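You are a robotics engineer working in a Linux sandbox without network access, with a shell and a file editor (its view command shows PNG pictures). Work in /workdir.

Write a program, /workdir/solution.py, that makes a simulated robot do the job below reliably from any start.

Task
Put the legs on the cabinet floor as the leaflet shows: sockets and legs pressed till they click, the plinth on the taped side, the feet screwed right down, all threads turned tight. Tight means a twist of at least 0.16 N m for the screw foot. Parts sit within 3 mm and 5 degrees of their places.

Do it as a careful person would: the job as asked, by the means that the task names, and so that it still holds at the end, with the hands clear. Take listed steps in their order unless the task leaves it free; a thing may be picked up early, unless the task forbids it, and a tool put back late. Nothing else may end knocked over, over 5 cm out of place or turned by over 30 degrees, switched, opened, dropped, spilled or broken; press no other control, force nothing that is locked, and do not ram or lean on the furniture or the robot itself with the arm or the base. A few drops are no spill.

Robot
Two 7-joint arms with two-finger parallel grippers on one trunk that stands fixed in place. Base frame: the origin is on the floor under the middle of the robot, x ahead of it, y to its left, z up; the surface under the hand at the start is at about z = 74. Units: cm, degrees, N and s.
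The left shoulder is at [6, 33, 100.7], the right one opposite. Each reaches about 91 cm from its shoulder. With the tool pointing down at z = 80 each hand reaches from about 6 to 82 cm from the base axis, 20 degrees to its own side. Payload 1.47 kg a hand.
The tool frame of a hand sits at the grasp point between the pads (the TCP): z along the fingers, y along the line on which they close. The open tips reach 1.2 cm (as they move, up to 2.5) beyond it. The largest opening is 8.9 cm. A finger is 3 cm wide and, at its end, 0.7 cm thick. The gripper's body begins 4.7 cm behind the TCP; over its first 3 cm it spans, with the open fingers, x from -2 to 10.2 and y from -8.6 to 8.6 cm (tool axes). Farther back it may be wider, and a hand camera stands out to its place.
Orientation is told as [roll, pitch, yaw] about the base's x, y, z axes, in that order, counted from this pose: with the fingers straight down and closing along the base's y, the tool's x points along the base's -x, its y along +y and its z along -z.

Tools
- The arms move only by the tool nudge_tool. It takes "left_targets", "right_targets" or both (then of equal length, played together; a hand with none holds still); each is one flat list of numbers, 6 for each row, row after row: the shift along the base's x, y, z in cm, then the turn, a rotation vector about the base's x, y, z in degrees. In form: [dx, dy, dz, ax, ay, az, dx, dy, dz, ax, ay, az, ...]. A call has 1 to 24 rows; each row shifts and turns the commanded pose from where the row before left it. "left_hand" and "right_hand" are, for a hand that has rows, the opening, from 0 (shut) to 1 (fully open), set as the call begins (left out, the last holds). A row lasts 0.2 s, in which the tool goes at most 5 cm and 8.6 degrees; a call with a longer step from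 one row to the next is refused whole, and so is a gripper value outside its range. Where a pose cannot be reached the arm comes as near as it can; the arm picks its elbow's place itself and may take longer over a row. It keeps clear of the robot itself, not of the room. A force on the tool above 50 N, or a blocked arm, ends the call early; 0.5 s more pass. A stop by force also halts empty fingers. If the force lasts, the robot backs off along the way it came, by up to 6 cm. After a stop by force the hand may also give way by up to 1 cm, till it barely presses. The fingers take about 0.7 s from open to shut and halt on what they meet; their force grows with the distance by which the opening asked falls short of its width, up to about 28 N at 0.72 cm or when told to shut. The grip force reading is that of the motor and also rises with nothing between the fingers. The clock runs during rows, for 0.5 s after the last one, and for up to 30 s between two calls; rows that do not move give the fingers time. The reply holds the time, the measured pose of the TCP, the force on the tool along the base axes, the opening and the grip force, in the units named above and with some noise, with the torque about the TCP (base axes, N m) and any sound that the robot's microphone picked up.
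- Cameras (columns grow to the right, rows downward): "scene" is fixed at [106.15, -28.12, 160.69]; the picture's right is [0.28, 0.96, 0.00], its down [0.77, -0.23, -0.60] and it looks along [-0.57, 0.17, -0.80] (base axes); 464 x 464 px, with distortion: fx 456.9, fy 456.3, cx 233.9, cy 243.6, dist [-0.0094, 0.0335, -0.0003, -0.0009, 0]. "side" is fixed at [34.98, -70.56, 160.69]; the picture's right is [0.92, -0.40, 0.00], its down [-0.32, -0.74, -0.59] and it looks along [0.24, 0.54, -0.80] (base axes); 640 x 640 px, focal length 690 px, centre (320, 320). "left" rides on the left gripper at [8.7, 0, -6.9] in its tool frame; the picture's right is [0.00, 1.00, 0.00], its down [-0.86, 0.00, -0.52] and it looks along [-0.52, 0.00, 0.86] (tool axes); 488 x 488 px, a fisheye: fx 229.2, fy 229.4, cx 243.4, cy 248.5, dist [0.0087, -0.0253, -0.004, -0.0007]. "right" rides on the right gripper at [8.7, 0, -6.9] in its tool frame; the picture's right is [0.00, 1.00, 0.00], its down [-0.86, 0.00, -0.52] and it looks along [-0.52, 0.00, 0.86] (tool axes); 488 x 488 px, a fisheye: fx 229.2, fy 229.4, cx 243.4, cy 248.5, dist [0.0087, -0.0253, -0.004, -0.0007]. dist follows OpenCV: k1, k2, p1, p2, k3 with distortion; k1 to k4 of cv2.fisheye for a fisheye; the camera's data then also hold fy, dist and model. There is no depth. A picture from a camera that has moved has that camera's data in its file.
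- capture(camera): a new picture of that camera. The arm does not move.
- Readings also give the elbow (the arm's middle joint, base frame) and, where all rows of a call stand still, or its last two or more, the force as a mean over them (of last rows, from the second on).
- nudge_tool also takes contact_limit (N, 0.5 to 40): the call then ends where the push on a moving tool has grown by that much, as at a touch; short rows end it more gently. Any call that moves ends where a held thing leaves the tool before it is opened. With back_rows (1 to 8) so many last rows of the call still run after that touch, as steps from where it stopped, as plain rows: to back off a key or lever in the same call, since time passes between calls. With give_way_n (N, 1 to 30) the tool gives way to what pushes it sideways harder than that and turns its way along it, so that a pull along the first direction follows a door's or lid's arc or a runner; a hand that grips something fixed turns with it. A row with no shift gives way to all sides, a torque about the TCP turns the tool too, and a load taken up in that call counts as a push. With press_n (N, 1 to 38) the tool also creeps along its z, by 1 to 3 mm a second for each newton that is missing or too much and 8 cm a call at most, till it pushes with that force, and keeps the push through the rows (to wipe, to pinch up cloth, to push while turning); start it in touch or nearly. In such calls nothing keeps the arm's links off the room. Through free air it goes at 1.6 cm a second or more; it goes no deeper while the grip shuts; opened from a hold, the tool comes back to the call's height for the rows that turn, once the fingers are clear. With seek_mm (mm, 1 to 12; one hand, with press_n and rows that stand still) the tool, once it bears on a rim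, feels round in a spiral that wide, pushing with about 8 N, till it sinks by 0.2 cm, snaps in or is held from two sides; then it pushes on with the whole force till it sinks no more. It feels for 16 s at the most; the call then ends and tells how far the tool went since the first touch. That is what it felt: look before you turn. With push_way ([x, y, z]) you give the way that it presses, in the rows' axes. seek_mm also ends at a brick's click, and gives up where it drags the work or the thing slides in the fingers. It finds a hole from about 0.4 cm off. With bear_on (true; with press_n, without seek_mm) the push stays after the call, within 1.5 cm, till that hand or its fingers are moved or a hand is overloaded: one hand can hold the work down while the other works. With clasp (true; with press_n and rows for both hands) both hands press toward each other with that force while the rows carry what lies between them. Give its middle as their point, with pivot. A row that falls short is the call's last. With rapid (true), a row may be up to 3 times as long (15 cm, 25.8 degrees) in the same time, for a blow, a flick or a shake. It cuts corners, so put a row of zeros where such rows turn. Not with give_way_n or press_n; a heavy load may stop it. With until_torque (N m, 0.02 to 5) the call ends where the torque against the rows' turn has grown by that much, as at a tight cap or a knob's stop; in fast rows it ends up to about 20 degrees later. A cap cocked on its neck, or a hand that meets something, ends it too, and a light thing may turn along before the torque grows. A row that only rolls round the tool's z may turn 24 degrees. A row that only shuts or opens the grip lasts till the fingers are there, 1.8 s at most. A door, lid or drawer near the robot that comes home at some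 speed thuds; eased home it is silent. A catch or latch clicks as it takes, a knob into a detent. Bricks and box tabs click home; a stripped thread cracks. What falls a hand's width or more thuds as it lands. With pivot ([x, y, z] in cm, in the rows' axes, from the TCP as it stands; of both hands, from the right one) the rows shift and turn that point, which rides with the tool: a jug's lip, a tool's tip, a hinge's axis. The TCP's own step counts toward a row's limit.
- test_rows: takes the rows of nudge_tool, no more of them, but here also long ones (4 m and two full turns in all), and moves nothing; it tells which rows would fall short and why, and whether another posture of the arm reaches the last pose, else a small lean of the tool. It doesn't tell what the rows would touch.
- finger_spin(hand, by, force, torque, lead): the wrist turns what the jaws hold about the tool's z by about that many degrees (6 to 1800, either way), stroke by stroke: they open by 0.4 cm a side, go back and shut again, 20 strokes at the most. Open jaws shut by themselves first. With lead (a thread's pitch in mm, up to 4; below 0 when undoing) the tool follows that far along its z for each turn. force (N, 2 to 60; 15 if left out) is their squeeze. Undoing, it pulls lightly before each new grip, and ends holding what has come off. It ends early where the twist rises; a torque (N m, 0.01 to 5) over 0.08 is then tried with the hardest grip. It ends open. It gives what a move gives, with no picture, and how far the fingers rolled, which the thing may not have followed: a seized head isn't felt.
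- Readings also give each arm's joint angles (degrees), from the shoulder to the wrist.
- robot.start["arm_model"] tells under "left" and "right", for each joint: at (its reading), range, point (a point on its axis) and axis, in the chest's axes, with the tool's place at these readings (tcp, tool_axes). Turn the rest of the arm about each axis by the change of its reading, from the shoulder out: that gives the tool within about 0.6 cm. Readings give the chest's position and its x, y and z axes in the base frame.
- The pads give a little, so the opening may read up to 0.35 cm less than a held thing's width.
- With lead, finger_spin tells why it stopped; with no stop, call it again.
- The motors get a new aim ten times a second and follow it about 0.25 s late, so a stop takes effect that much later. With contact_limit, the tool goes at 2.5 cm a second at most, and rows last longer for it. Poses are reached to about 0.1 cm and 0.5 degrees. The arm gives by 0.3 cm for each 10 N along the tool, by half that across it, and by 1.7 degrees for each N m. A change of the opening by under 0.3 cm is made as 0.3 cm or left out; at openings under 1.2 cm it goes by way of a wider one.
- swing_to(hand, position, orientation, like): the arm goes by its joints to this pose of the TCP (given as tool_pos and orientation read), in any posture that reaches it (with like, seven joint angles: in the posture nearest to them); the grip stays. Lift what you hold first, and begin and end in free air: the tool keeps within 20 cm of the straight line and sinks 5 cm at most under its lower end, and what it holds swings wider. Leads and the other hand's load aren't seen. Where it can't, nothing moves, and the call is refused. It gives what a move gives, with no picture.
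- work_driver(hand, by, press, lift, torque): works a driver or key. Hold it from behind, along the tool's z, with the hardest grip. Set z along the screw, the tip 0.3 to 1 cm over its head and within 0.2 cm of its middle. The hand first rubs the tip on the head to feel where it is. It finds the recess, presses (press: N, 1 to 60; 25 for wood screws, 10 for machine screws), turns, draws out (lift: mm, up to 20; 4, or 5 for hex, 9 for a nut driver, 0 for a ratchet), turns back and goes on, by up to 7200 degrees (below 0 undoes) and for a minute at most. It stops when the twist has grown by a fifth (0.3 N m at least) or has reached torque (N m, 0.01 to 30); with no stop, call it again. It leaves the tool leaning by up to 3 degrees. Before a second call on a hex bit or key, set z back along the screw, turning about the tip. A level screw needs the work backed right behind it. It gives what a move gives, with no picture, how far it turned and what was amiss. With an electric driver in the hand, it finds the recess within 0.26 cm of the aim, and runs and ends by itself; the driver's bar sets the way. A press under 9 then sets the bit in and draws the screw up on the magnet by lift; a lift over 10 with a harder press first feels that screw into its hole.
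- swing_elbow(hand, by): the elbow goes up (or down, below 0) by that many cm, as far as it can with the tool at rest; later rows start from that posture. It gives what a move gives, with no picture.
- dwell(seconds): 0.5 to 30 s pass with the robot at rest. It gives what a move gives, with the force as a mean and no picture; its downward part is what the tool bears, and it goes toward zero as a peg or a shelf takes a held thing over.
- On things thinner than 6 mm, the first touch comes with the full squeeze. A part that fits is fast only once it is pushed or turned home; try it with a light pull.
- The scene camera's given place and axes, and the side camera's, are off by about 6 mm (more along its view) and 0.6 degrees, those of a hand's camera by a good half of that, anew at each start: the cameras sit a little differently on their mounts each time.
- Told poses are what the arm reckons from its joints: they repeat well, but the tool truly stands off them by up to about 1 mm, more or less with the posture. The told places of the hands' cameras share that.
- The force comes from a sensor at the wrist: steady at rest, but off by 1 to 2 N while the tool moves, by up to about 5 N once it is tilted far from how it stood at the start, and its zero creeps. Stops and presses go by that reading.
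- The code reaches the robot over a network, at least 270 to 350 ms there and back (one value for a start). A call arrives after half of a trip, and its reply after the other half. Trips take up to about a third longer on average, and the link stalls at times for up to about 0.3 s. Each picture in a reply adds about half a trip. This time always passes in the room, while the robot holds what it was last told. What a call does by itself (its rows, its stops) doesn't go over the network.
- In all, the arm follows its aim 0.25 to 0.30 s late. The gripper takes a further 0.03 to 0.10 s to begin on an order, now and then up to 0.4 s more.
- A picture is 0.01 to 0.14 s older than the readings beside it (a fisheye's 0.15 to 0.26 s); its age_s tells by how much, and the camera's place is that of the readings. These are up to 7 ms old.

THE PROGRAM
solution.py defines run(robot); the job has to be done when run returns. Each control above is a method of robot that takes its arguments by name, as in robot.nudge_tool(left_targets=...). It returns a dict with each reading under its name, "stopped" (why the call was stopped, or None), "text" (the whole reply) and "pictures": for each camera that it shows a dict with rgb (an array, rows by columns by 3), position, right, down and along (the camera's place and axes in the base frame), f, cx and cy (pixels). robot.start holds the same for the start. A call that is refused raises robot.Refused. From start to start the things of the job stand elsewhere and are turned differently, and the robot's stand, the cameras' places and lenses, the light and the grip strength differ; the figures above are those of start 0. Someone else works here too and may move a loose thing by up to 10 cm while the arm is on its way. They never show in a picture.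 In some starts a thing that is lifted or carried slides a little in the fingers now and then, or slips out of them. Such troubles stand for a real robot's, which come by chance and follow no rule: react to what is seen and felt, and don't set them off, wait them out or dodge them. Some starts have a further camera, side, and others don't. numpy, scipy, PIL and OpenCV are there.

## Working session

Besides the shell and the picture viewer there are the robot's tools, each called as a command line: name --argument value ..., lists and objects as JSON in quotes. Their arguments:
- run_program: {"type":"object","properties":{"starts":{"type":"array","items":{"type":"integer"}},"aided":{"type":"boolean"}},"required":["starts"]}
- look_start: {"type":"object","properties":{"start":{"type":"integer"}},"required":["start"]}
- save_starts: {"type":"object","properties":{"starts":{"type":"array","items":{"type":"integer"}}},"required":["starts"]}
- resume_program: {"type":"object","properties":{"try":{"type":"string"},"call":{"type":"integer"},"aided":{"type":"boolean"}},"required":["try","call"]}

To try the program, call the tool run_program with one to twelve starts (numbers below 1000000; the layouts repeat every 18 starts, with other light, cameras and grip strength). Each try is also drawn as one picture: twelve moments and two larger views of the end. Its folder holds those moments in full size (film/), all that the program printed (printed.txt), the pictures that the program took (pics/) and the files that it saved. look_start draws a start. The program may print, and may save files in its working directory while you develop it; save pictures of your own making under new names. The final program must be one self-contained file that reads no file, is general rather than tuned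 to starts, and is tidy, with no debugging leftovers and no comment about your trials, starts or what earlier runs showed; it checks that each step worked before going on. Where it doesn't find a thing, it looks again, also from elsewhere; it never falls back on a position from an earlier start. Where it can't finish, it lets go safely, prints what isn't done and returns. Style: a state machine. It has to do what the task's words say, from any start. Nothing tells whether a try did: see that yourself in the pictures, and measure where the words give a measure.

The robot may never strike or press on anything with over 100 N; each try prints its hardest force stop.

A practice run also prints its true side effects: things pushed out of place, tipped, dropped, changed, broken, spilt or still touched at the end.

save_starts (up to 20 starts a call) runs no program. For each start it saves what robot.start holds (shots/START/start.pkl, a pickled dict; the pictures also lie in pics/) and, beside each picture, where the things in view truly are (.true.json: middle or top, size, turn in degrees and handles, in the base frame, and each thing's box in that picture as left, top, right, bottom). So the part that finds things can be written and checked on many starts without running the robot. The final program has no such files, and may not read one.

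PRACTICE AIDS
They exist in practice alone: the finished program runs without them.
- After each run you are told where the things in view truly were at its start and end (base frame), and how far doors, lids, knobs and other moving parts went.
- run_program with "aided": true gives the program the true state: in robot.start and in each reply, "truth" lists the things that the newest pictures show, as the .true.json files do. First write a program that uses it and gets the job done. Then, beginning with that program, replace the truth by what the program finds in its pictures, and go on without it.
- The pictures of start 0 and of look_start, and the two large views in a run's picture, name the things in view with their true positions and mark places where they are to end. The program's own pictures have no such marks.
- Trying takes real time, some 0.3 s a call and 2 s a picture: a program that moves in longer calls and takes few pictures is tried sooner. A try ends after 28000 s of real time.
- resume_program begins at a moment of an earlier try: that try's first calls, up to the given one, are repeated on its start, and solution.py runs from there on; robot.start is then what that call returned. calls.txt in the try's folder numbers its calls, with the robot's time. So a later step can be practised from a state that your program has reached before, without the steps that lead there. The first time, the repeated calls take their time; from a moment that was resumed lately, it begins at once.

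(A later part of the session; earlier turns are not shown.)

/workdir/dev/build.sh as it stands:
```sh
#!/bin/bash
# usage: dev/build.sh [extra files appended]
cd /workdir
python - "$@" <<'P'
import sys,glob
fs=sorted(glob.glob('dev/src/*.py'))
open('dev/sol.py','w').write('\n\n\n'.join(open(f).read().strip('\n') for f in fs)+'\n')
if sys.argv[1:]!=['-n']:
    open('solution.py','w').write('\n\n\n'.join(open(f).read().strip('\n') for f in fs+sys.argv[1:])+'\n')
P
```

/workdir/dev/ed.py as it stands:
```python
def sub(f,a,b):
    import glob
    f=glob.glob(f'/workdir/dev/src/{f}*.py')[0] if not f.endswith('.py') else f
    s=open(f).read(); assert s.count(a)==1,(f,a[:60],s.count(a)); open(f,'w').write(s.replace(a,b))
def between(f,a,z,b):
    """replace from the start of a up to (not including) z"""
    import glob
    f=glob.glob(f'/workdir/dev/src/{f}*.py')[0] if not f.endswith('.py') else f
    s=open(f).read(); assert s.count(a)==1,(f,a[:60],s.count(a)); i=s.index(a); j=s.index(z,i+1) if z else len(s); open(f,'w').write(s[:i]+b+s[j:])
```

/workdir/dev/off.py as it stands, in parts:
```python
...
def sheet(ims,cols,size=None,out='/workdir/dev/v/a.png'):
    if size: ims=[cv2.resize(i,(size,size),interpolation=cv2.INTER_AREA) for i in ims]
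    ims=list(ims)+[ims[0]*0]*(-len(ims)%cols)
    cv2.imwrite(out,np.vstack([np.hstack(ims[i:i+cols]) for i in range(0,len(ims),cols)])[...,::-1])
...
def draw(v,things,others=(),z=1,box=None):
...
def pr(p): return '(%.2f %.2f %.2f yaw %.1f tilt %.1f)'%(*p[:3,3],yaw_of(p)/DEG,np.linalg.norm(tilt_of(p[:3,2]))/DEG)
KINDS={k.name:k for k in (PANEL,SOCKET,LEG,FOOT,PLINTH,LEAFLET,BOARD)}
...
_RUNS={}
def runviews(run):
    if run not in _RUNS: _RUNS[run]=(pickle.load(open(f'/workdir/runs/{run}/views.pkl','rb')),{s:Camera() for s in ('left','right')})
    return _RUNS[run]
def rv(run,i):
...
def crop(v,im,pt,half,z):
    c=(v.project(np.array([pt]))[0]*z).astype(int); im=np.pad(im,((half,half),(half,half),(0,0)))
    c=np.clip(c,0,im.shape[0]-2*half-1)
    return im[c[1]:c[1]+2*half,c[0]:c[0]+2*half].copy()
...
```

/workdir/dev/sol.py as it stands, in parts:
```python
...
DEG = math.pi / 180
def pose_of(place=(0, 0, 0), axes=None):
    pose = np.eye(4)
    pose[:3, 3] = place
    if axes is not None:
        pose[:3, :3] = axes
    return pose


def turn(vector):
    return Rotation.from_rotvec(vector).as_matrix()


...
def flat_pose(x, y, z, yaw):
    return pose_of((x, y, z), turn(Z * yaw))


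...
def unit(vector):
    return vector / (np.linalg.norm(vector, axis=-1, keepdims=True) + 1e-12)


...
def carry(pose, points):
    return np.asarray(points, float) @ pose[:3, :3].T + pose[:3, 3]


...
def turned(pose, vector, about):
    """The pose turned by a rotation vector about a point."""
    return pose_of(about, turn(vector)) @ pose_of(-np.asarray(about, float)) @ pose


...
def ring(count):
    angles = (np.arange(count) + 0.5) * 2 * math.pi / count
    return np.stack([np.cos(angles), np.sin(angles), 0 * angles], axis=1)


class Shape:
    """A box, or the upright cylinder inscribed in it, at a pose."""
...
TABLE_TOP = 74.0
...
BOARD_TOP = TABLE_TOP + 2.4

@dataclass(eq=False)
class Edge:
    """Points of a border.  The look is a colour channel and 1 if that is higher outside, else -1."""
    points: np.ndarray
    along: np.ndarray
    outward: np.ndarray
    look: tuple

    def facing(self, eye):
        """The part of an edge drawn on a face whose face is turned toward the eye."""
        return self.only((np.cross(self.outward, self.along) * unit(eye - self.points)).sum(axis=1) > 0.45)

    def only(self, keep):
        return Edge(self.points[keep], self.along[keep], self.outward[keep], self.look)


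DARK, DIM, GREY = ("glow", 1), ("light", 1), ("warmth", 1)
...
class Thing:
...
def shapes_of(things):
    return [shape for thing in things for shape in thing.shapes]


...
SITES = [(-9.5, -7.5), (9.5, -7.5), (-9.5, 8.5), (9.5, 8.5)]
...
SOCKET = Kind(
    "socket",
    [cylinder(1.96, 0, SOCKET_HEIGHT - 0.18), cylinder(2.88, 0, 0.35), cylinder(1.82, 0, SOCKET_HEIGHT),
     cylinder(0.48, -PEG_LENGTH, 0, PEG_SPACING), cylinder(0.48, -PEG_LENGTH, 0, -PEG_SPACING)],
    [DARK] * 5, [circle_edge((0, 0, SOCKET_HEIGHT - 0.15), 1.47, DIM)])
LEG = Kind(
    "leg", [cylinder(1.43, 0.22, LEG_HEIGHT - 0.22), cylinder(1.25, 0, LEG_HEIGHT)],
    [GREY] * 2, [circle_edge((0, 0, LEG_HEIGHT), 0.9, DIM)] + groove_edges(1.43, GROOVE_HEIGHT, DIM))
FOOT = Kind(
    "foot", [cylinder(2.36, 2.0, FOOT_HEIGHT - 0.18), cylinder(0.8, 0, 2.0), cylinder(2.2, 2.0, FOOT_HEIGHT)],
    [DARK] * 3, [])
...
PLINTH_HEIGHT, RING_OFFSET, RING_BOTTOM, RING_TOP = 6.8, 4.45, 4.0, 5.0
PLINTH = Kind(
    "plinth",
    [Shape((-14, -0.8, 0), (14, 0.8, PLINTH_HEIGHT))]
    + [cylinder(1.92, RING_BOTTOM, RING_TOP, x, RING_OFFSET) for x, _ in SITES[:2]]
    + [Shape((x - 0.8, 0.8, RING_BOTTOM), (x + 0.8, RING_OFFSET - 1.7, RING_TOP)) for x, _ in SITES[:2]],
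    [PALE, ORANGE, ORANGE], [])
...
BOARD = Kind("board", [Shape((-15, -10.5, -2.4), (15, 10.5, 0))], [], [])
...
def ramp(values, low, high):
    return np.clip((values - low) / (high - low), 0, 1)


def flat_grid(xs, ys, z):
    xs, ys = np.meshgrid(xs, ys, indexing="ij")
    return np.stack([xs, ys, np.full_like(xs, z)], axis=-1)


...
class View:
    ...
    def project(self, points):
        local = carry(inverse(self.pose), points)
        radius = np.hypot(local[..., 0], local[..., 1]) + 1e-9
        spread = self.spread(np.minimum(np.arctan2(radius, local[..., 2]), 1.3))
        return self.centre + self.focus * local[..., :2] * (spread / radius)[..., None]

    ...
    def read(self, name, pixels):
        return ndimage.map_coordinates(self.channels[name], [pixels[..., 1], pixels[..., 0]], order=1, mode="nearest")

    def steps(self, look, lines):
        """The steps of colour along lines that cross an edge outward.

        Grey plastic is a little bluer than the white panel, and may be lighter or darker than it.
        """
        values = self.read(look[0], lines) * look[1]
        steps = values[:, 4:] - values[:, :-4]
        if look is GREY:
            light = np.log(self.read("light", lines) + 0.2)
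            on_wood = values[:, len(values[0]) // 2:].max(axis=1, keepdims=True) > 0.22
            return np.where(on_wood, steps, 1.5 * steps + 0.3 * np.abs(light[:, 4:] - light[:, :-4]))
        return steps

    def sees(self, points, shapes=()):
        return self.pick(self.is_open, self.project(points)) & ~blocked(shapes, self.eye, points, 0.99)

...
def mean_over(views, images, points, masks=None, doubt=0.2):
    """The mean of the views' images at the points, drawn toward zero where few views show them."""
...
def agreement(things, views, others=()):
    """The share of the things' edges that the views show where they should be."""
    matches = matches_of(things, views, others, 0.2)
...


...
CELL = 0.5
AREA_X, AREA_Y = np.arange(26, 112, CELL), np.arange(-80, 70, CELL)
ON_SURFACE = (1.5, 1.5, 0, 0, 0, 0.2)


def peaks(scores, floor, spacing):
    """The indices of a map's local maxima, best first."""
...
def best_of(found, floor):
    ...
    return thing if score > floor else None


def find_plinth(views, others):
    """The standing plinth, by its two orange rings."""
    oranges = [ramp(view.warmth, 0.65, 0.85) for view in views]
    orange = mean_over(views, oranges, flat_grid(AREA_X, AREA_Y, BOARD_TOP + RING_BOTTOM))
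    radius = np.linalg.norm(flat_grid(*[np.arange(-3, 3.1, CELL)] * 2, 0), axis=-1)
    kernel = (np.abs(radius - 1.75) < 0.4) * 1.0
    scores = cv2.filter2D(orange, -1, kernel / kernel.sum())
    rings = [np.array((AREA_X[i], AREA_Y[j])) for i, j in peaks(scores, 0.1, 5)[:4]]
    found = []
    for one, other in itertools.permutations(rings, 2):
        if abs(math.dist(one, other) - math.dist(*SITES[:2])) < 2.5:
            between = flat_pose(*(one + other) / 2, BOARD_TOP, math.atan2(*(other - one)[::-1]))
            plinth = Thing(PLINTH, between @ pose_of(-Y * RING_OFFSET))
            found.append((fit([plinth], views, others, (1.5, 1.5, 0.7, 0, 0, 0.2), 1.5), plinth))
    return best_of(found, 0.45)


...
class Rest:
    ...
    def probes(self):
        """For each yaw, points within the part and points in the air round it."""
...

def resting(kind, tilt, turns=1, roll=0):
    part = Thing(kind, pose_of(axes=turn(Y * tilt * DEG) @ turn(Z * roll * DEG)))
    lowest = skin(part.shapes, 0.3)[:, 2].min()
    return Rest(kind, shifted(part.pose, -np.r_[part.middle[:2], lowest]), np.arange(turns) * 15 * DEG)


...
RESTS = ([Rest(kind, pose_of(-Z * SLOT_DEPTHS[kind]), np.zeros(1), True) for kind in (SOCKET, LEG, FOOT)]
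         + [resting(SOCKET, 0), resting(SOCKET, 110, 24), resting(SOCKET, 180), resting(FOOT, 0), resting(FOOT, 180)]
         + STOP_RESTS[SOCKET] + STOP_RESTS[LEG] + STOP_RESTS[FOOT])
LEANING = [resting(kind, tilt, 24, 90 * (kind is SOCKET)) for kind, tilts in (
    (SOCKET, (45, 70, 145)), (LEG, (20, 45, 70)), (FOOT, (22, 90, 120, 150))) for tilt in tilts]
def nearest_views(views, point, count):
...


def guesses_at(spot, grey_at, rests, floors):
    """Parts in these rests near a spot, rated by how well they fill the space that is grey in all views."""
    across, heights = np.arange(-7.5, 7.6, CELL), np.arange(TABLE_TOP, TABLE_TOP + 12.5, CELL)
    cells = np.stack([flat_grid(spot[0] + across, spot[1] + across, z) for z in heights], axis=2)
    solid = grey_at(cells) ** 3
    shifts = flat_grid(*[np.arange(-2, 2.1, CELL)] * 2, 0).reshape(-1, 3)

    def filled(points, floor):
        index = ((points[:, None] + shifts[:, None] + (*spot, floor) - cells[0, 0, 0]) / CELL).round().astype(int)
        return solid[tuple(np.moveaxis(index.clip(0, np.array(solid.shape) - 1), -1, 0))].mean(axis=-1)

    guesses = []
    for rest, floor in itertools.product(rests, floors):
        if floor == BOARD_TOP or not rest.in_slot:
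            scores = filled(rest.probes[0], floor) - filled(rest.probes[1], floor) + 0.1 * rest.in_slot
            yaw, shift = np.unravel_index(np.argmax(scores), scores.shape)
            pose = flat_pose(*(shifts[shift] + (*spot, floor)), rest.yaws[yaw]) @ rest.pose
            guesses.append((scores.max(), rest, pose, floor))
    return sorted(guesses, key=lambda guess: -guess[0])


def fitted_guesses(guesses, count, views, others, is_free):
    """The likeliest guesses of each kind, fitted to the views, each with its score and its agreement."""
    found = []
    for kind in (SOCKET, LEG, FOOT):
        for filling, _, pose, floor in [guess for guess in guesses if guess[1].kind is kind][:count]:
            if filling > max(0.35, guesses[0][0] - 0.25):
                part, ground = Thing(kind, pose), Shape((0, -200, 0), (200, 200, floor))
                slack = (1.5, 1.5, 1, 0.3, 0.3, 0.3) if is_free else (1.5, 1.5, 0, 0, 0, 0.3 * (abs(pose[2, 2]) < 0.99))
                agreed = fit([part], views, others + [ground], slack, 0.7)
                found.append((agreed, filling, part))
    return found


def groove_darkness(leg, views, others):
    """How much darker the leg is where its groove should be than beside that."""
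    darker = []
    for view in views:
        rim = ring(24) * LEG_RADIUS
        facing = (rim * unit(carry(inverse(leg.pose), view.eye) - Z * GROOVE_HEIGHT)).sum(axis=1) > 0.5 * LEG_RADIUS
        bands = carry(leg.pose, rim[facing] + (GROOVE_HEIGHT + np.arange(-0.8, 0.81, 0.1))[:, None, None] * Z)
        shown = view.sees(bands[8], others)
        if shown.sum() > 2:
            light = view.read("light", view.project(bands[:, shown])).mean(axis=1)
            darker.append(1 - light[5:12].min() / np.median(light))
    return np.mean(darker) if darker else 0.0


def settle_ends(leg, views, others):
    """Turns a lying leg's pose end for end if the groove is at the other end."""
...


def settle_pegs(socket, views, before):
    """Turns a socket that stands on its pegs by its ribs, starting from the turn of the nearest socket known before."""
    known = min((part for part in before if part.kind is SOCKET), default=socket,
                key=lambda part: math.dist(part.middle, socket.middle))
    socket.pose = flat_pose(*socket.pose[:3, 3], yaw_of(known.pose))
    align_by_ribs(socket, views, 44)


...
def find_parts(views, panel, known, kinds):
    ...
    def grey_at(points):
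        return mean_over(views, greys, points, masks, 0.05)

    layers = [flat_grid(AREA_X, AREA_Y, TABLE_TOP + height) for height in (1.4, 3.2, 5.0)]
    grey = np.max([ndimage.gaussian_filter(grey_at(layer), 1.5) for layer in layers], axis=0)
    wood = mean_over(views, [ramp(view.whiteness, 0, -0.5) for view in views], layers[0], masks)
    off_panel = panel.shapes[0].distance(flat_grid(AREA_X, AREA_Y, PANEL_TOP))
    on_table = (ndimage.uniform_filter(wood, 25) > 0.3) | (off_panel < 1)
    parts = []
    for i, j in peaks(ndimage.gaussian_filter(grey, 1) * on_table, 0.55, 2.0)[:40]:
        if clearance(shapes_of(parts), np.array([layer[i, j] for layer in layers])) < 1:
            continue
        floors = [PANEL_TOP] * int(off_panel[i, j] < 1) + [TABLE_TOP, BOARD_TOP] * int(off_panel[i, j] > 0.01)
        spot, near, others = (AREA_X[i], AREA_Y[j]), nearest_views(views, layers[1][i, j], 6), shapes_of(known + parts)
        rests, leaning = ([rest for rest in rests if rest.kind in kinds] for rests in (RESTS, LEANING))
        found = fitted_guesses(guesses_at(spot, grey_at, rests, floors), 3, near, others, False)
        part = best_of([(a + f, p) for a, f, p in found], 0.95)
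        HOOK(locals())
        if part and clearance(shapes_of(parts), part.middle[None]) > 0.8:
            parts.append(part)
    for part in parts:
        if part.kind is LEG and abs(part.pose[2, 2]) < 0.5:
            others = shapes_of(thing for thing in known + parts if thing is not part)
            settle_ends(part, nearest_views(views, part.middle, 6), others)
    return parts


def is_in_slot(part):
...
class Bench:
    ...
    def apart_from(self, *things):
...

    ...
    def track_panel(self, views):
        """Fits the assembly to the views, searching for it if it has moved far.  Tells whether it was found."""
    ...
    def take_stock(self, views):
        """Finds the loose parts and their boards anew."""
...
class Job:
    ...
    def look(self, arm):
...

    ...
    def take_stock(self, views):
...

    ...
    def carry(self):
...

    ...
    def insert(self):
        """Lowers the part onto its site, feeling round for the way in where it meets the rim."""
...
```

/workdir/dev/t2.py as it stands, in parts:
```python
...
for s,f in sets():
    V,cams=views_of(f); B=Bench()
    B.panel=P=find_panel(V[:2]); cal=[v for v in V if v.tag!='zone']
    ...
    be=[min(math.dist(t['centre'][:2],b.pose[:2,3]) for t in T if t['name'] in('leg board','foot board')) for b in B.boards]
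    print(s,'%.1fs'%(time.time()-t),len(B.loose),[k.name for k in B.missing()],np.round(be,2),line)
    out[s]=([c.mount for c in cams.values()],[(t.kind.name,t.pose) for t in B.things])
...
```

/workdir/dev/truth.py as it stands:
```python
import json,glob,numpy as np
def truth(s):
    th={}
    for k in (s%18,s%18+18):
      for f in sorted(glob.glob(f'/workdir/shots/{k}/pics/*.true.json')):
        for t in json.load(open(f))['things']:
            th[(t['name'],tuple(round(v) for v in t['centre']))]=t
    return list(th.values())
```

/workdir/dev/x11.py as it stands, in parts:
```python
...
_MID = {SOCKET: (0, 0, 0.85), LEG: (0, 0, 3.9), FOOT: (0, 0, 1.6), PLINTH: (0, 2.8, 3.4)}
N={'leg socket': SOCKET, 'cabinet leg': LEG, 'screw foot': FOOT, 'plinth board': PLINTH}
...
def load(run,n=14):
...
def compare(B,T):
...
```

View /workdir/dev/v/a.png

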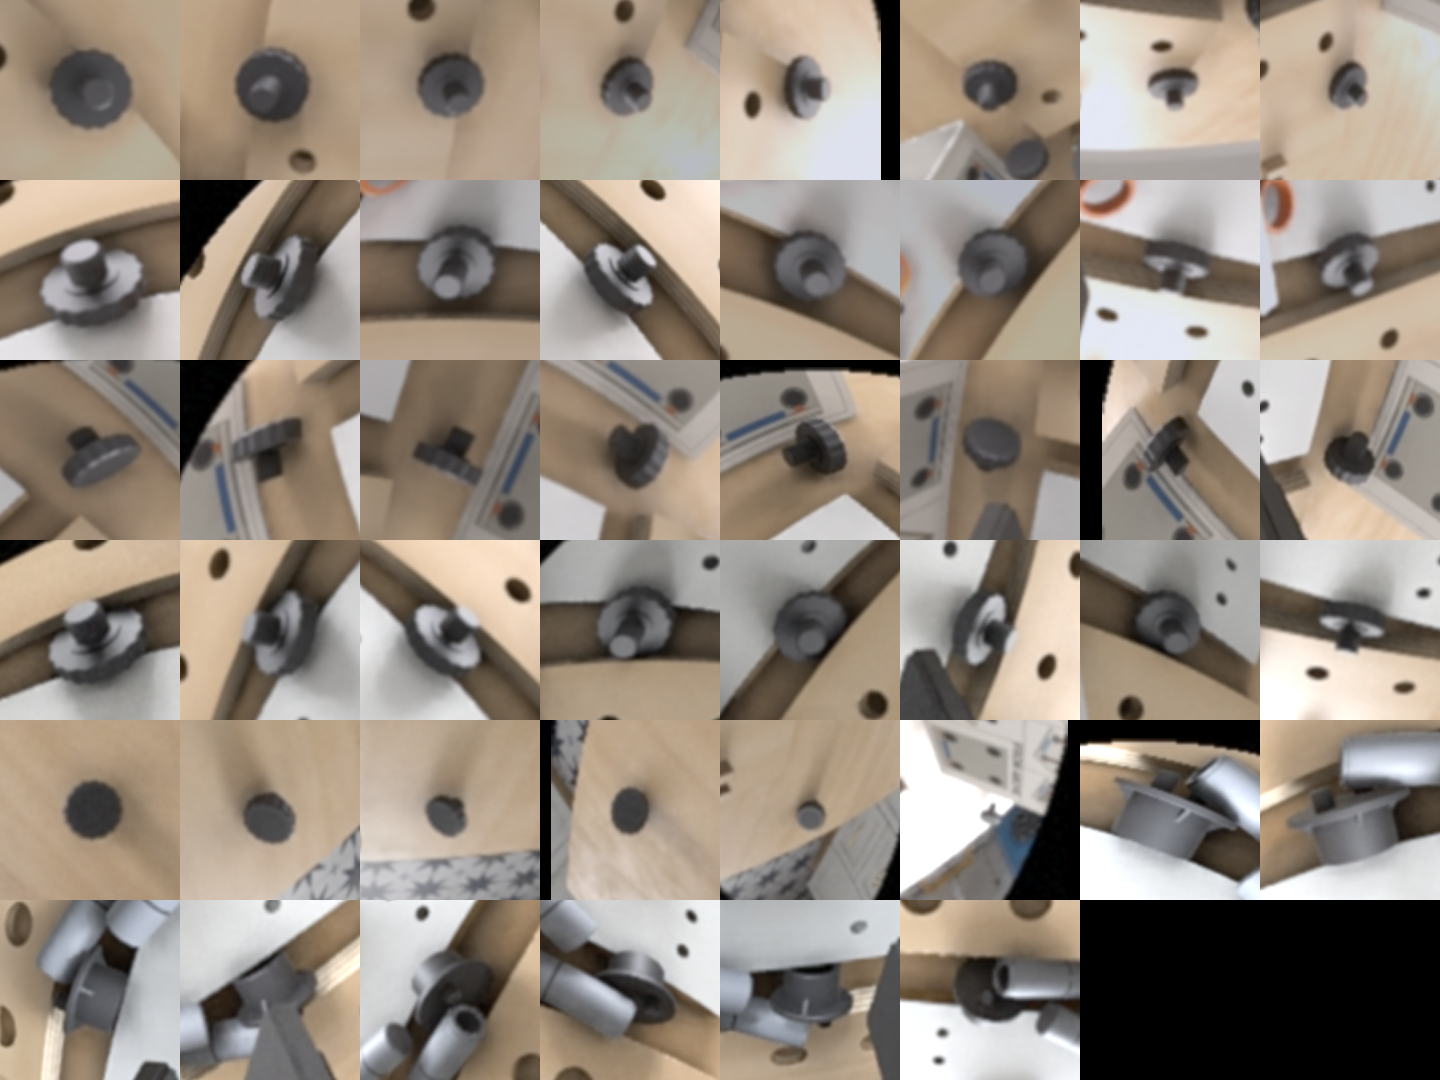

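```bash
cd /workdir/dev; python - <<'E'
from ed import *
sub('30','''        Grey plastic is a little bluer than the white panel, and may be lighter or darker than it.
        """
        values = self.read(look[0], lines) * look[1]
        steps = values[:, 4:] - values[:, :-4]
        if look is GREY:
''','''        Black plastic may shine lighter than wood in the shade, but it is never as warm.
        Grey plastic is a little bluer than the white panel, and may be lighter or darker than it.
        """
        values = self.read(look[0], lines) * look[1]
        steps = values[:, 4:] - values[:, :-4]
        if look is DARK:
            warmth = self.read("warmth", lines)
            return np.maximum(steps, 0.6 * (warmth[:, 4:] - warmth[:, :-4]))
        if look is GREY:
''')
sub('40','''ON_SURFACE = (1.5, 1.5, 0, 0, 0, 0.2)
''','''ON_SURFACE, ANYHOW = (1.5, 1.5, 0, 0, 0, 0.2), (1.5, 1.5, 1.0, 0.3, 0.3, 0.3)
''')
between('40','def find_plinth(','@dataclass(eq=False)\nclass Rest','''def plinths_by_rings(views, others, heights, tilts, slack):
    """Plinths fitted to the pairs of orange rings at these heights, from these tilts, each with its agreement."""
    oranges = [ramp(view.warmth, 0.65, 0.85) for view in views]
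    radius = np.linalg.norm(flat_grid(*[np.arange(-3, 3.1, CELL)] * 2, 0), axis=-1)
    kernel = (np.abs(radius - 1.75) < 0.4) * 1.0
    scores = np.array([cv2.filter2D(mean_over(views, oranges, flat_grid(AREA_X, AREA_Y, z)), -1, kernel / kernel.sum())
                       for z in heights])
    rings = [np.array((AREA_X[i], AREA_Y[j], heights[np.argmax(scores[:, i, j])]))
             for i, j in peaks(scores.max(axis=0), 0.1, 5)[:4]]
    found = []
    for (one, other), tilt in itertools.product(itertools.permutations(rings, 2), tilts):
        if abs(math.dist(one, other) - math.dist(*SITES[:2])) < 2.5:
            along = unit(other - one)
            across = unit(np.cross(Z, along))
            axes = np.array([along, across, np.cross(along, across)]).T @ turn(X * tilt * DEG)
            plinth = Thing(PLINTH, pose_of((one + other) / 2, axes) @ pose_of((0, -RING_OFFSET, -RING_BOTTOM)))
            found.append((fit([plinth], views, others, slack, 1.5), plinth))
    return found


def find_plinth(views, others):
    """The plinth: standing or, where that fits badly, tipped."""
    found = plinths_by_rings(views, others, [BOARD_TOP + RING_BOTTOM], [0], (1.5, 1.5, 0.7, 0, 0, 0.2))
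    if not best_of(found, 0.7):
        tipped = plinths_by_rings(views, others, TABLE_TOP + np.arange(1.0, 13), (-60, -35, -10, 15, 45, 75, 100), ANYHOW)
        found += [(score - 0.05, plinth) for score, plinth in tipped]
    return best_of(found, 0.45)


''')
between('40','def guesses_at(','def groove_darkness','''def guesses_at(spot, grey_at, rests, floors):
    """For each rest and floor, the part near a spot that best fills the space that is grey in all views."""
    across, heights = np.arange(-7.5, 7.6, CELL), np.arange(TABLE_TOP, TABLE_TOP + 12.5, CELL)
    cells = np.stack([flat_grid(spot[0] + across, spot[1] + across, z) for z in heights], axis=2)
    solid = grey_at(cells) ** 3
    shifts = flat_grid(*[np.arange(-2, 2.1, CELL)] * 2, 0).reshape(-1, 3)

    def filled(points, floor):
        index = ((points[:, None] + shifts[:, None] + (*spot, floor) - cells[0, 0, 0]) / CELL).round().astype(int)
        return solid[tuple(np.moveaxis(index.clip(0, np.array(solid.shape) - 1), -1, 0))].mean(axis=-1)

    guesses = []
    for rest, floor in itertools.product(rests, floors):
        if floor == BOARD_TOP or not rest.in_slot:
            scores = filled(rest.probes[0], floor) - filled(rest.probes[1], floor) + 0.1 * rest.in_slot
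            yaw, shift = np.unravel_index(np.argmax(scores), scores.shape)
            pose = flat_pose(*(shifts[shift] + (*spot, floor)), rest.yaws[yaw]) @ rest.pose
            guesses.append(Guess(scores.max(), rest, floor, Thing(rest.kind, pose)))
    return sorted(guesses, key=lambda guess: -guess.filling)


def likeliest(guesses, count):
    """Up to so many of each kind, of the guesses that fill the grey space well."""
    good = [guess for guess in guesses if guess.filling > max(0.35, guesses[0].filling - 0.25)]
    return [guess for kind in (SOCKET, LEG, FOOT) for guess in [one for one in good if one.part.kind is kind][:count]]


def part_at(spot, grey_at, floors, kinds, views, others):
    """The part that best explains a grey spot: at rest on one of the floors or, where that fits badly, leaning."""
    rests, leaning = ([rest for rest in choice if rest.kind in kinds] for choice in (RESTS, LEANING))
    found = likeliest(guesses_at(spot, grey_at, rests, floors), 3)
    for guess in found:
        guess.fit(views, others, ON_SURFACE if abs(guess.part.pose[2, 2]) < 0.99 else ON_SURFACE[:5] + (0,))
    if found and max(guess.agreement for guess in found) < 0.88:
        guesses = guesses_at(spot, grey_at, rests + leaning, TABLE_TOP + np.arange(7.0))
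        firsts = {guess.rest: guess for guess in reversed(guesses)}.values()
        for guess in likeliest([guess for guess in guesses if guess in firsts], 6):
            guess.fit(views, others, ANYHOW, 0.12)
            found.append(guess)
    best = best_of([(guess.filling + guess.agreement, guess) for guess in found], 0.95)
    HOOK(locals())
    return best and best.part


''')
sub('40','''def resting(kind''','''@dataclass(eq=False)
class Guess:
    """A part that may be resting on a floor, with how well it fills the grey space and agrees with the edges."""
    filling: float
    rest: Rest
    floor: float
    part: Thing
    agreement: float = 0.0

    def fit(self, views, others, slack, doubt=0.0):
        ground = Shape((0, -200, 0), (200, 200, self.floor))
        self.agreement = fit([self.part], views, others + [ground], slack, 0.7) - doubt


def resting(kind''')
sub('40','''def settle_pegs(''','''def unevenness(foot, views):
    """How much the light varies over the face of a foot's disc that is turned up."""
    up = foot.pose[:3, 2] * np.sign(foot.pose[2, 2])
    face = carry(foot.pose, np.concatenate([ring(12) * radius for radius in (0.4, 0.9, 1.4)]) + Z * 2.6) + 0.6 * up
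    spreads = [np.std(np.log(view.read("light", view.project(face)) + 0.1)) for view in views
               if unit(view.eye - foot.middle) @ up > 0.5 and view.sees(face).all()]
    return np.median(spreads) if spreads else None


def settle_faces(foot, views):
    """Turns a foot's pose over if its plain face is taken to be up and is not, or the other way round."""
    spread = unevenness(foot, views)
    HOOK2(foot, spread)
    if spread is not None and (spread > 0.08) == (foot.pose[2, 2] > 0):
        foot.pose = turned(foot.pose, foot.pose[:3, 1] * math.pi, carry(foot.pose, Z * 2.6))


def settle_pegs(''')
between('40','        spot, near, others =','        if part and clearance','''        near = nearest_views(views, layers[1][i, j], 6)
        part = part_at((AREA_X[i], AREA_Y[j]), grey_at, floors, kinds, near, shapes_of(known + parts))
''')
between('40','    for part in parts:\n        if part.kind is LEG and','    return parts','''    for part in parts:
        near, uprightness = nearest_views(views, part.middle, 6), abs(part.pose[2, 2])
        if part.kind is LEG and uprightness < 0.9:
            settle_ends(part, near, shapes_of(thing for thing in known + parts if thing is not part))
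        elif part.kind is FOOT and uprightness > 0.4:
            settle_faces(part, near)
''')
sub('40','0.55, 2.0)[:40]','0.55, 2.0)[:60]')
E
./build.sh -n; cat > x14.py <<'E'
from x11 import *
import sol
from x11 import _MID
def hook(l):
    g=l['best']
    if g:
        p=g.part; c=carry(p.pose,_MID[p.kind]); t=min((t for t in T if N[t['name']] is p.kind),key=lambda t:math.dist(t['centre'],c))
        if t['tilt'] or g.agreement<0.8: print('  %5.1f %5.1f %s a%.2f f%.2f t%.0f/%d e%.1f'%(*l['spot'],p.kind.name,g.agreement,g.filling,tilt(p),t['tilt'],math.dist(t['centre'],c)),flush=True)
sol.HOOK=hook; sol.HOOK2=lambda f,s: print('   foot',pr(f.pose),s and round(float(s),3))
for s in sys.argv[1:]:
    V,B,T=load('016_start'+s,22); print('start',s); B.track_panel(V); t=time.time(); B.take_stock(V); print('  %.0fs'%(time.time()-t),len(B.loose),'of',len(T)); compare(B,T)
    for p in B.loose:
        if p.kind is PLINTH: print('   plinth',pr(p.pose),'a%.2f'%agreement([p],V,shapes_of(B.apart_from(p))))
    pickle.dump([(t.kind.name,t.pose) for t in B.things],open(f'v/drop{s}.pkl','wb'))
    sheet([draw(v,B.things) for v in (V[1],V[3],V[4],V[12],V[14],V[15])],3,out=f'v/drop{s}.png'); off._RUNS.clear()
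E
(python x14.py 0 3 > v/o1.txt 2>&1 & python x14.py 6 13 16 > v/o2.txt 2>&1; wait); cat v/o1.txt v/o2.txt
```

```text
start 0
   67.5 -35.5 foot a0.46 f0.59 t0/9 e0.2
   50.5   1.0 socket a0.63 f0.59 t110/113 e0.2
   56.5   1.5 leg a0.73 f0.63 t71/71 e0.2
   66.0  -1.5 socket a0.77 f0.60 t44/43 e0.2
   74.5  13.5 leg a0.69 f0.78 t90/90 e0.2
   56.5  -1.5 leg a0.60 f0.56 t90/89 e0.1
   54.5 -15.5 leg a0.72 f0.54 t89/90 e0.1
   52.5 -36.0 foot a0.74 f0.48 t0/0 e0.1
   foot (45.30 -36.22 74.70 yaw 0.0 tilt 0.0) 0.016
   foot (67.59 -36.09 74.70 yaw 0.0 tilt 0.0) 0.385
   foot (52.71 -36.31 74.70 yaw 0.0 tilt 0.0) 0.24
  85s 11 of 13
    plinth [65.1, -31.7, 80.9] tilt 80 -> MISSED
    foot [52.8, -36.3, 76.3] tilt 0 -> err 2.00 tilt 180
    foot [60.2, -36.3, 76.4] tilt 5 -> MISSED
    foot [67.6, -36.2, 76.5] tilt 9 -> err 1.80 tilt 180
start 3
   55.5  -8.5 socket a0.48 f0.62 t0/24 e0.2
   77.5 -40.0 foot a0.98 f0.67 t0/180 e1.7
   80.0  11.5 leg a0.92 f0.80 t90/90 e0.1
   63.0 -28.5 foot a0.76 f0.76 t154/149 e0.2
   71.0   2.0 socket a0.74 f0.64 t35/35 e0.1
   63.0 -12.5 leg a0.71 f0.67 t90/90 e0.1
   59.5  12.5 leg a0.91 f0.83 t90/89 e0.0
   80.5 -28.0 foot a0.80 f0.72 t88/90 e0.2
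   foot (77.26 -39.90 74.70 yaw 0.0 tilt 0.0) 0.298
   foot (62.91 -29.39 78.09 yaw -75.7 tilt 154.1) 0.461
  53s 12 of 13
    socket [56.5, -9.8, 77.7] tilt 24 -> err 0.21 tilt 0
    foot [62.8, -28.8, 76.6] tilt 149 -> err 0.16 tilt 154
    foot [77.1, -39.9, 78.0] tilt 180 -> err 0.34 tilt 180
   plinth (50.40 -13.28 76.06 yaw -87.9 tilt 33.2) a0.75
start 6
   74.5  10.5 socket a0.77 f0.73 t0/5 e0.3
   59.0   0.0 leg a0.76 f0.64 t90/90 e0.1
   60.5 -28.0 foot a0.72 f0.74 t154/149 e0.2
   83.0 -63.0 foot a0.64 f0.66 t45/49 e0.3
   61.0  -9.5 leg a0.84 f0.82 t90/90 e0.1
   48.5  -5.0 socket a0.81 f0.55 t110/113 e0.1
   foot (60.57 -29.53 78.23 yaw -75.8 tilt 154.3) 0.57
   foot (84.18 -61.62 74.46 yaw -109.4 tilt 44.6) 0.026
   foot (45.33 -36.58 74.70 yaw 0.0 tilt 0.0) 0.036
  61s 9 of 13
    plinth [45.4, -26.8, 80.3] tilt 102 -> MISSED
    leg [60.6, -2.2, 79.7] tilt 0 -> MISSED
    foot [52.8, -36.0, 76.4] tilt 5 -> MISSED
    foot [83.4, -62.5, 75.6] tilt 49 -> err 0.33 tilt 45
    leg [76.2, 12.0, 75.4] tilt 90 -> MISSED
    foot [60.7, -28.9, 76.6] tilt 149 -> err 0.21 tilt 154
start 13
   67.5  17.5 socket a0.70 f0.72 t16/17 e0.1
   46.0   8.0 leg a0.67 f0.80 t90/90 e0.0
   50.0   8.5 leg a0.50 f0.76 t90/89 e0.1
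   75.0  18.5 leg a0.81 f0.77 t90/90 e0.1
   foot (62.06 -25.19 74.70 yaw 0.0 tilt 0.0) 0.021
   foot (69.46 -25.62 74.70 yaw 0.0 tilt 0.0) 0.023
   foot (54.53 -24.73 74.70 yaw 0.0 tilt 0.0) 0.019
   foot (47.20 -24.33 74.70 yaw 0.0 tilt 0.0) 0.021
  52s 12 of 13
   plinth (58.96 -18.73 74.24 yaw -3.0 tilt 18.5) a0.84
start 16
   61.5   6.5 socket a0.59 f0.64 t37/36 e0.1
   52.0 -15.0 socket a0.75 f0.75 t0/0 e0.1
   69.0  -2.5 socket a0.77 f0.71 t25/23 e0.1
   80.0   6.0 leg a0.87 f0.79 t90/90 e0.2
   55.0  -1.0 leg a0.91 f0.83 t90/89 e0.1
   foot (57.47 -43.21 74.70 yaw 0.0 tilt 0.0) 0.048
   foot (64.83 -42.48 74.70 yaw 0.0 tilt 0.0) 0.024
   foot (72.19 -41.72 74.70 yaw 0.0 tilt 0.0) 0.075
  50s 9 of 13
    foot [50.1, -43.7, 76.3] tilt 0 -> MISSED
    socket [60.8, 7.5, 78.3] tilt 23 -> MISSED
    leg [65.7, 3.1, 79.4] tilt 10 -> MISSED
   plinth (58.43 -49.30 76.78 yaw -10.6 tilt 29.3) a0.83
```

```bash
cd /workdir/dev; python - <<'E'
from ed import *
between('40','def unevenness(','def settle_pegs(','''def settle_faces(foot, views, others):
    """Turns a foot's pose over if the plain face of its disc is taken to be up and is not, or the other way round."""
    up = foot.pose[:3, 2] * np.sign(foot.pose[2, 2])
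    face = foot.middle + 0.7 * up + np.concatenate([ring(12) * radius for radius in (0.4, 0.9, 1.4)]) @ foot.pose[:3, :3].T
    spreads = [np.std(np.log(view.read("light", view.project(face)) + 0.1)) for view in views
               if unit(view.eye - foot.middle) @ up > 0.5 and view.sees(face, others).all()]
    HOOK2(foot, spreads)
    if spreads and (np.percentile(spreads, 35) < 0.13) != (foot.pose[2, 2] > 0):
        foot.pose = turned(foot.pose, foot.pose[:3, 1] * math.pi, foot.middle)
        fit([foot], views, others, ANYHOW, 0.7)


''')
between('40','    for part in parts:\n        near, upr','    return parts','''    for part in parts:
        near, others = nearest_views(views, part.middle, 6), shapes_of(one for one in known + parts if one is not part)
        if part.kind is LEG and abs(part.pose[2, 2]) < 0.9:
            settle_ends(part, near, others)
        elif part.kind is FOOT and abs(part.pose[2, 2]) > 0.4:
            settle_faces(part, near, others)
''')
sub('40','(-60, -35, -10, 15, 45, 75, 100)','range(-60, 41, 25)')
E
./build.sh -n; sed -i 's/^sol.HOOK=hook;.*/sol.HOOK=hook; sol.HOOK2=lambda f,s: print("   foot",pr(f.pose),np.round(s,2))/' x14.py
sed -i 's/^out={}/out={}; sol.HOOK=lambda l:0; sol.HOOK2=lambda f,s: SP.append(np.percentile(s,35) if s else -1)/; s/^    V,cams=views_of(f); B=Bench()/    V,cams=views_of(f); B=Bench(); SP=[]/; s/np.round(be,2),line)/np.round(be,2),line,np.round(SP,2),"%.2f"%agreement(B.loose[:1],V),flush=True)/' t2.py
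cp v/found.pkl v/found_old.pkl
(python x14.py 3 6 > v/o1.txt 2>&1 & python t2.py > v/o2.txt 2>&1; wait); grep -v ' a0' v/o1.txt; cat v/o2.txt
```

```text
start 3
   foot (77.26 -39.90 74.70 yaw 0.0 tilt 0.0) [0.18 0.27 0.26 0.37 0.45 0.33]
   foot (62.91 -29.39 78.09 yaw -75.7 tilt 154.1) [0.58 0.56 0.46 0.32 0.23]
  51s 12 of 13
    socket [56.5, -9.8, 77.7] tilt 24 -> err 0.21 tilt 0
    foot [62.8, -28.8, 76.6] tilt 149 -> err 0.16 tilt 154
start 6
   foot (60.57 -29.53 78.23 yaw -75.8 tilt 154.3) [0.61 0.55 0.69 0.43 0.28]
   foot (84.18 -61.62 74.46 yaw -109.4 tilt 44.6) [0.03 0.03]
   foot (45.33 -36.58 74.70 yaw 0.0 tilt 0.0) [0.03 0.03 0.07 0.03 0.46 0.04]
  61s 9 of 13
    plinth [45.4, -26.8, 80.3] tilt 102 -> MISSED
    leg [60.6, -2.2, 79.7] tilt 0 -> MISSED
    foot [52.8, -36.0, 76.4] tilt 5 -> MISSED
    foot [83.4, -62.5, 75.6] tilt 49 -> err 0.33 tilt 45
    leg [76.2, 12.0, 75.4] tilt 90 -> MISSED
    foot [60.7, -28.9, 76.6] tilt 149 -> err 0.21 tilt 154
2 39.2s 13 [] [0.08 0.02]  l0.07/0.82<75,-15> l0.11/0.83 l0.12/0.85 l0.13/0.79 [0.03 0.02 0.03 0.03] 0.75
4 19.5s 13 [] [0.14 0.05]  l0.18/0.89<58,63> l0.16/0.84 [0.03 0.04 0.03 0.03] 0.80
5 38.5s 13 [] [0.17 0.3 ]  f0.34/0.99 l0.20/0.88<72,-18> l0.06/0.81 l0.09/0.85 [0.06 0.05 0.06 0.09] 0.73
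8 35.6s 13 [] [0.11 0.14]  l0.16/0.81<15,17> l0.11/0.79 l0.09/0.81 l0.08/0.80 [0.03 0.02 0.02 0.02] 0.74
9 35.9s 13 [] [0.15 0.04]  l0.15/0.78<-268,2> l0.17/0.82 f0.12/0.95<6,-158> [ 0.03  0.01  0.02 -1.  ] 0.76
10 23.0s 13 [] [0.05 0.07]  l0.11/0.87<86,-4> [0.04 0.04 0.04 0.06] 0.82
11 32.5s 13 [] [0.07 0.16]  l0.06/0.82 l0.05/0.78 [0.03 0.04 0.05 0.04] 0.80
17 32.1s 13 [] [0.1  0.08]  l0.13/0.79<-269,1> f0.10/0.91<-174,23> l0.11/0.83 l0.10/0.75 l0.11/0.83 [0.05 0.03 0.03 0.02] 0.80
32 21.7s 13 [] [0.03 0.09]  l0.14/0.82<-194,76> [0.04 0.05 0.05 0.05] 0.76
49 26.4s 13 [] [0.06 0.11]  l0.11/0.81<76,-14> l0.11/0.79 l0.05/0.84 l0.05/0.82 [0.02 0.02 0.03 0.04] 0.79
```

```bash
cd /workdir/dev; python - <<'E'
from off import *
a=pickle.load(open('v/found_old.pkl','rb')); b=pickle.load(open('v/found.pkl','rb'))
for s in a:
    out=[]
    for n,p in b[s][1]:
        q=min((q for m,q in a[s][1] if m==n),key=lambda q:math.dist(p[:3,3],q[:3,3]))
        d=math.dist(p[:3,3],q[:3,3]); t=math.acos(min(1,p[:3,2]@q[:3,2]))/DEG
        if d>0.05 or t>1: out.append('%s %.2f %.0f'%(n,d,t))
    print(s,out)
E
python - <<'E'
import sys; sys.path.insert(0,'/workdir/dev')
from x6 import *
import off,sol
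SP=[]; sol.HOOK2=lambda f,s: SP.append(np.percentile(s,35) if s else -1)
for f in sorted(glob.glob('/workdir/runs/01[35]_start*/views.pkl')):
    run=f.split('/')[3]; L,_=runviews(run); r=[i for i,d in enumerate(L) if d['tag']=='calibrate']
    d=[d for d in L if d['tag']=='pick']
    if not d: continue
    for i in r: L[i]['mount']=[x for x in L if x['side']==L[i]['side']][-1]['mount']
    V=[rv(run,i) for i in r]; T=[Thing(KINDS[n],p.copy()) for n,p in d[0]['things']]; SP.clear()
    for t in T:
        if t.kind is FOOT: settle_faces(t,nearest_views(V,t.middle,6),shapes_of(o for o in T if o is not t and o.kind is not BOARD))
    print(run,np.round(SP,2)); off._RUNS.clear()
E
```

```text
2 []
4 []
5 []
8 []
9 []
10 []
11 []
17 []
32 []
49 []
013_start0 [0.08 0.02 0.02 0.02]
013_start1 [0.02 0.02 0.02 0.03]
013_start12 [0.03 0.04 0.03 0.03]Traceback (most recent call last):
  File "<stdin>", line 6, in <module>
  File "/workdir/dev/off.py", line 49, in runviews
    if run not in _RUNS: _RUNS[run]=(pickle.load(open(f'/workdir/runs/{run}/views.pkl','rb')),{s:Camera() for s in ('left','right')})
                                     ~~~~~~~~~~~^^^^^^^^^^^^^^^^^^^^^^^^^^^^^^^^^^^^^^^^^^^^^
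EOFError: Ran out of input
```

```bash
cd /workdir/dev; cat > x16.py <<'E'
from x6 import *
import off,sol,os
SP=[]; sol.HOOK2=lambda f,s: SP.append(np.percentile(s,35) if s else -1)
for f in sorted(glob.glob('/workdir/runs/01[35]_start*/views.pkl'))[3:]:
    if os.path.getsize(f)<1000: continue
    run=f.split('/')[3]; L,_=runviews(run); r=[i for i,d in enumerate(L) if d['tag']=='calibrate']
    d=[d for d in L if d['tag']=='pick']
    if not d: continue
    for i in r: L[i]['mount']=[x for x in L if x['side']==L[i]['side']][-1]['mount']
    V=[rv(run,i) for i in r]; T=[Thing(KINDS[n],p.copy()) for n,p in d[0]['things']]; SP.clear()
    for t in T:
        if t.kind is FOOT: settle_faces(t,nearest_views(V,t.middle,6),shapes_of(o for o in T if o is not t and o.kind is not BOARD))
    print(run[-7:],np.round(SP,2),end='; ',flush=True); off._RUNS.clear()
E
python x16.py
```

```text
Traceback (most recent call last):
  File "/workdir/dev/x16.py", line 6, in <module>
    run=f.split('/')[3]; L,_=runviews(run); r=[i for i,d in enumerate(L) if d['tag']=='calibrate']
                             ~~~~~~~~^^^^^
  File "/workdir/dev/off.py", line 49, in runviews
    if run not in _RUNS: _RUNS[run]=(pickle.load(open(f'/workdir/runs/{run}/views.pkl','rb')),{s:Camera() for s in ('left','right')})
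                                     ~~~~~~~~~~~^^^^^^^^^^^^^^^^^^^^^^^^^^^^^^^^^^^^^^^^^^^^^
EOFError: Ran out of input
```

```bash
cd /workdir/dev; ls -la ../runs/013_start14/views.pkl; sed -i "s/    if os.path.getsize(f)<1000: continue/    if '013_start14' in f: continue/" x16.py; python x16.py; df -h /workdir | tail -1
```

```text
-rw-r--r-- 1 agent agent 2150357 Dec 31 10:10 ../runs/013_start14/views.pkl
start15 [0.02 0.02 0.03 0.06]; start17 [0.05 0.03 0.03 0.02]; _start2 [0.03 0.03 0.03 0.03]; _start3 [0.02 0.01 0.02 0.02]; _start5 [0.04 0.07 0.11 0.08]; _start7 [0.05 0.03 0.01 0.02]; _start8 [0.03 0.02 0.01 0.02]; _start9 [ 0.04  0.02  0.02 -1.  ]; start10 [0.03 0.04 0.04 0.06]; start11 [0.03 0.04 0.04 0.04]; start12 [0.02 0.04 0.04 0.03]; start13 [0.02 0.03 0.02 0.02]; start14 [0.03 0.04 0.02 0.04]; start15 [0.02 0.03 0.03 0.05]; start16 [0.02 0.02 0.03 0.03]; start17 [0.06 0.03 0.02 0.02]; start20 [0.03 0.03 0.02 0.03]; start24 [0.03 0.02 0.02 0.02]; _start4 [0.03 0.02 0.02 0.03]; _start7 [0.05 0.03 0.02 0.02]; /dev/vda        252G  7.4G   74G  10% /
```

```bash
cd /workdir/dev; cat > x17.py <<'E'
from x6 import *
import off,sol
sol.HOOK2=lambda f,s: print(np.round(s,2))
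run='013_start5'; L,_=runviews(run); r=[i for i,d in enumerate(L) if d['tag']=='calibrate']; d=[d for d in L if d['tag']=='pick']
for i in r: L[i]['mount']=[x for x in L if x['side']==L[i]['side']][-1]['mount']
V=[rv(run,i) for i in r]; T=[Thing(KINDS[n],p.copy()) for n,p in d[0]['things']]; ims=[]
for t in T:
    if t.kind is FOOT:
        near=nearest_views(V,t.middle,6); settle_faces(t,near,[]); ims+=[crop(v,draw(v,[],z=2),t.middle,70,2) for v in near]
sheet(ims,6)
E
python x17.py
```

```text
[0.05 0.04 0.04 0.27 0.05]
[0.08 0.08 0.05 0.26 0.17 0.06]
[0.13 0.09 0.34 0.31 0.07]
[0.11 0.07 0.24 0.05 0.25]
```

View /workdir/dev/v/a.png

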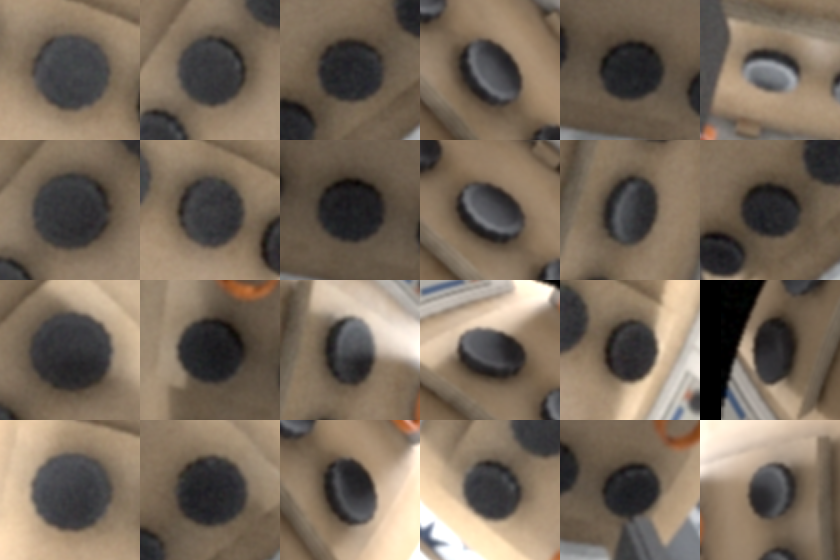

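```bash
cd /workdir/dev; python - <<'E'
from ed import *
between('40','def settle_faces(','def settle_pegs(','''def settle_faces(foot, views, others):
    """Turns a foot's pose over if the plain face of its disc is taken to be up and is not, or the other way round."""
    up, disc = foot.pose[:3, 2] * np.sign(foot.pose[2, 2]), np.concatenate([ring(12) * size for size in (0.4, 0.9, 1.4)])
    face, gradients = foot.middle + 0.7 * up + disc @ foot.pose[:3, :3].T, disc + Z
    lights = [np.log(view.read("light", view.project(face)) + 0.2) for view in views
              if unit(view.eye - foot.middle) @ up > 0.5 and view.sees(face, others).all()]
    blotches = [np.std(light - gradients @ np.linalg.pinv(gradients) @ light) for light in lights]
    HOOK2(foot, blotches)
    if blotches and (np.median(blotches) < 0.11) != (foot.pose[2, 2] > 0):
        foot.pose = turned(foot.pose, foot.pose[:3, 1] * math.pi, foot.middle)
        fit([foot], views, others, ANYHOW, 0.7)


''')
E
./build.sh -n; python x17.py; sed -i 's/np.percentile(s,35)/np.median(s)/' x16.py t2.py; (python x16.py > v/o2.txt & python x14.py 3 6 | grep '^   foot (' ; wait); cat v/o2.txt
```

```text
[0.03 0.02 0.02 0.04 0.03]
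[0.02 0.04 0.03 0.03 0.04 0.03]
[0.04 0.03 0.08 0.06 0.03]
[0.04 0.03 0.09 0.02 0.08]
   foot (77.26 -39.90 74.70 yaw 0.0 tilt 0.0) [0.08 0.21 0.17 0.25 0.37 0.22]
   foot (62.91 -29.39 78.09 yaw -75.7 tilt 154.1) [0.49 0.45 0.34 0.23 0.15]
   foot (60.57 -29.53 78.23 yaw -75.8 tilt 154.3) [0.49 0.42 0.55 0.31 0.19]
   foot (84.18 -61.62 74.46 yaw -109.4 tilt 44.6) [0.02 0.01]
   foot (45.33 -36.58 74.70 yaw 0.0 tilt 0.0) [0.02 0.02 0.05 0.01 0.36 0.02]
start15 [0.02 0.02 0.02 0.02]; start17 [0.02 0.02 0.02 0.01]; _start2 [0.02 0.02 0.02 0.02]; _start3 [0.01 0.01 0.01 0.01]; _start5 [0.03 0.03 0.04 0.04]; _start7 [0.01 0.01 0.01 0.02]; _start8 [0.01 0.02 0.01 0.01]; _start9 [ 0.01  0.01  0.01 -1.  ]; start10 [0.02 0.03 0.03 0.03]; start11 [0.02 0.04 0.02 0.03]; start12 [0.02 0.02 0.02 0.02]; start13 [0.02 0.02 0.02 0.02]; start14 [0.02 0.02 0.02 0.02]; start15 [0.02 0.02 0.02 0.02]; start16 [0.02 0.02 0.02 0.02]; start17 [0.02 0.02 0.02 0.02]; start20 [0.02 0.02 0.02 0.02]; start24 [0.02 0.02 0.02 0.01]; _start4 [0.02 0.02 0.02 0.01]; _start7 [0.01 0.01 0.01 0.02]; 
```

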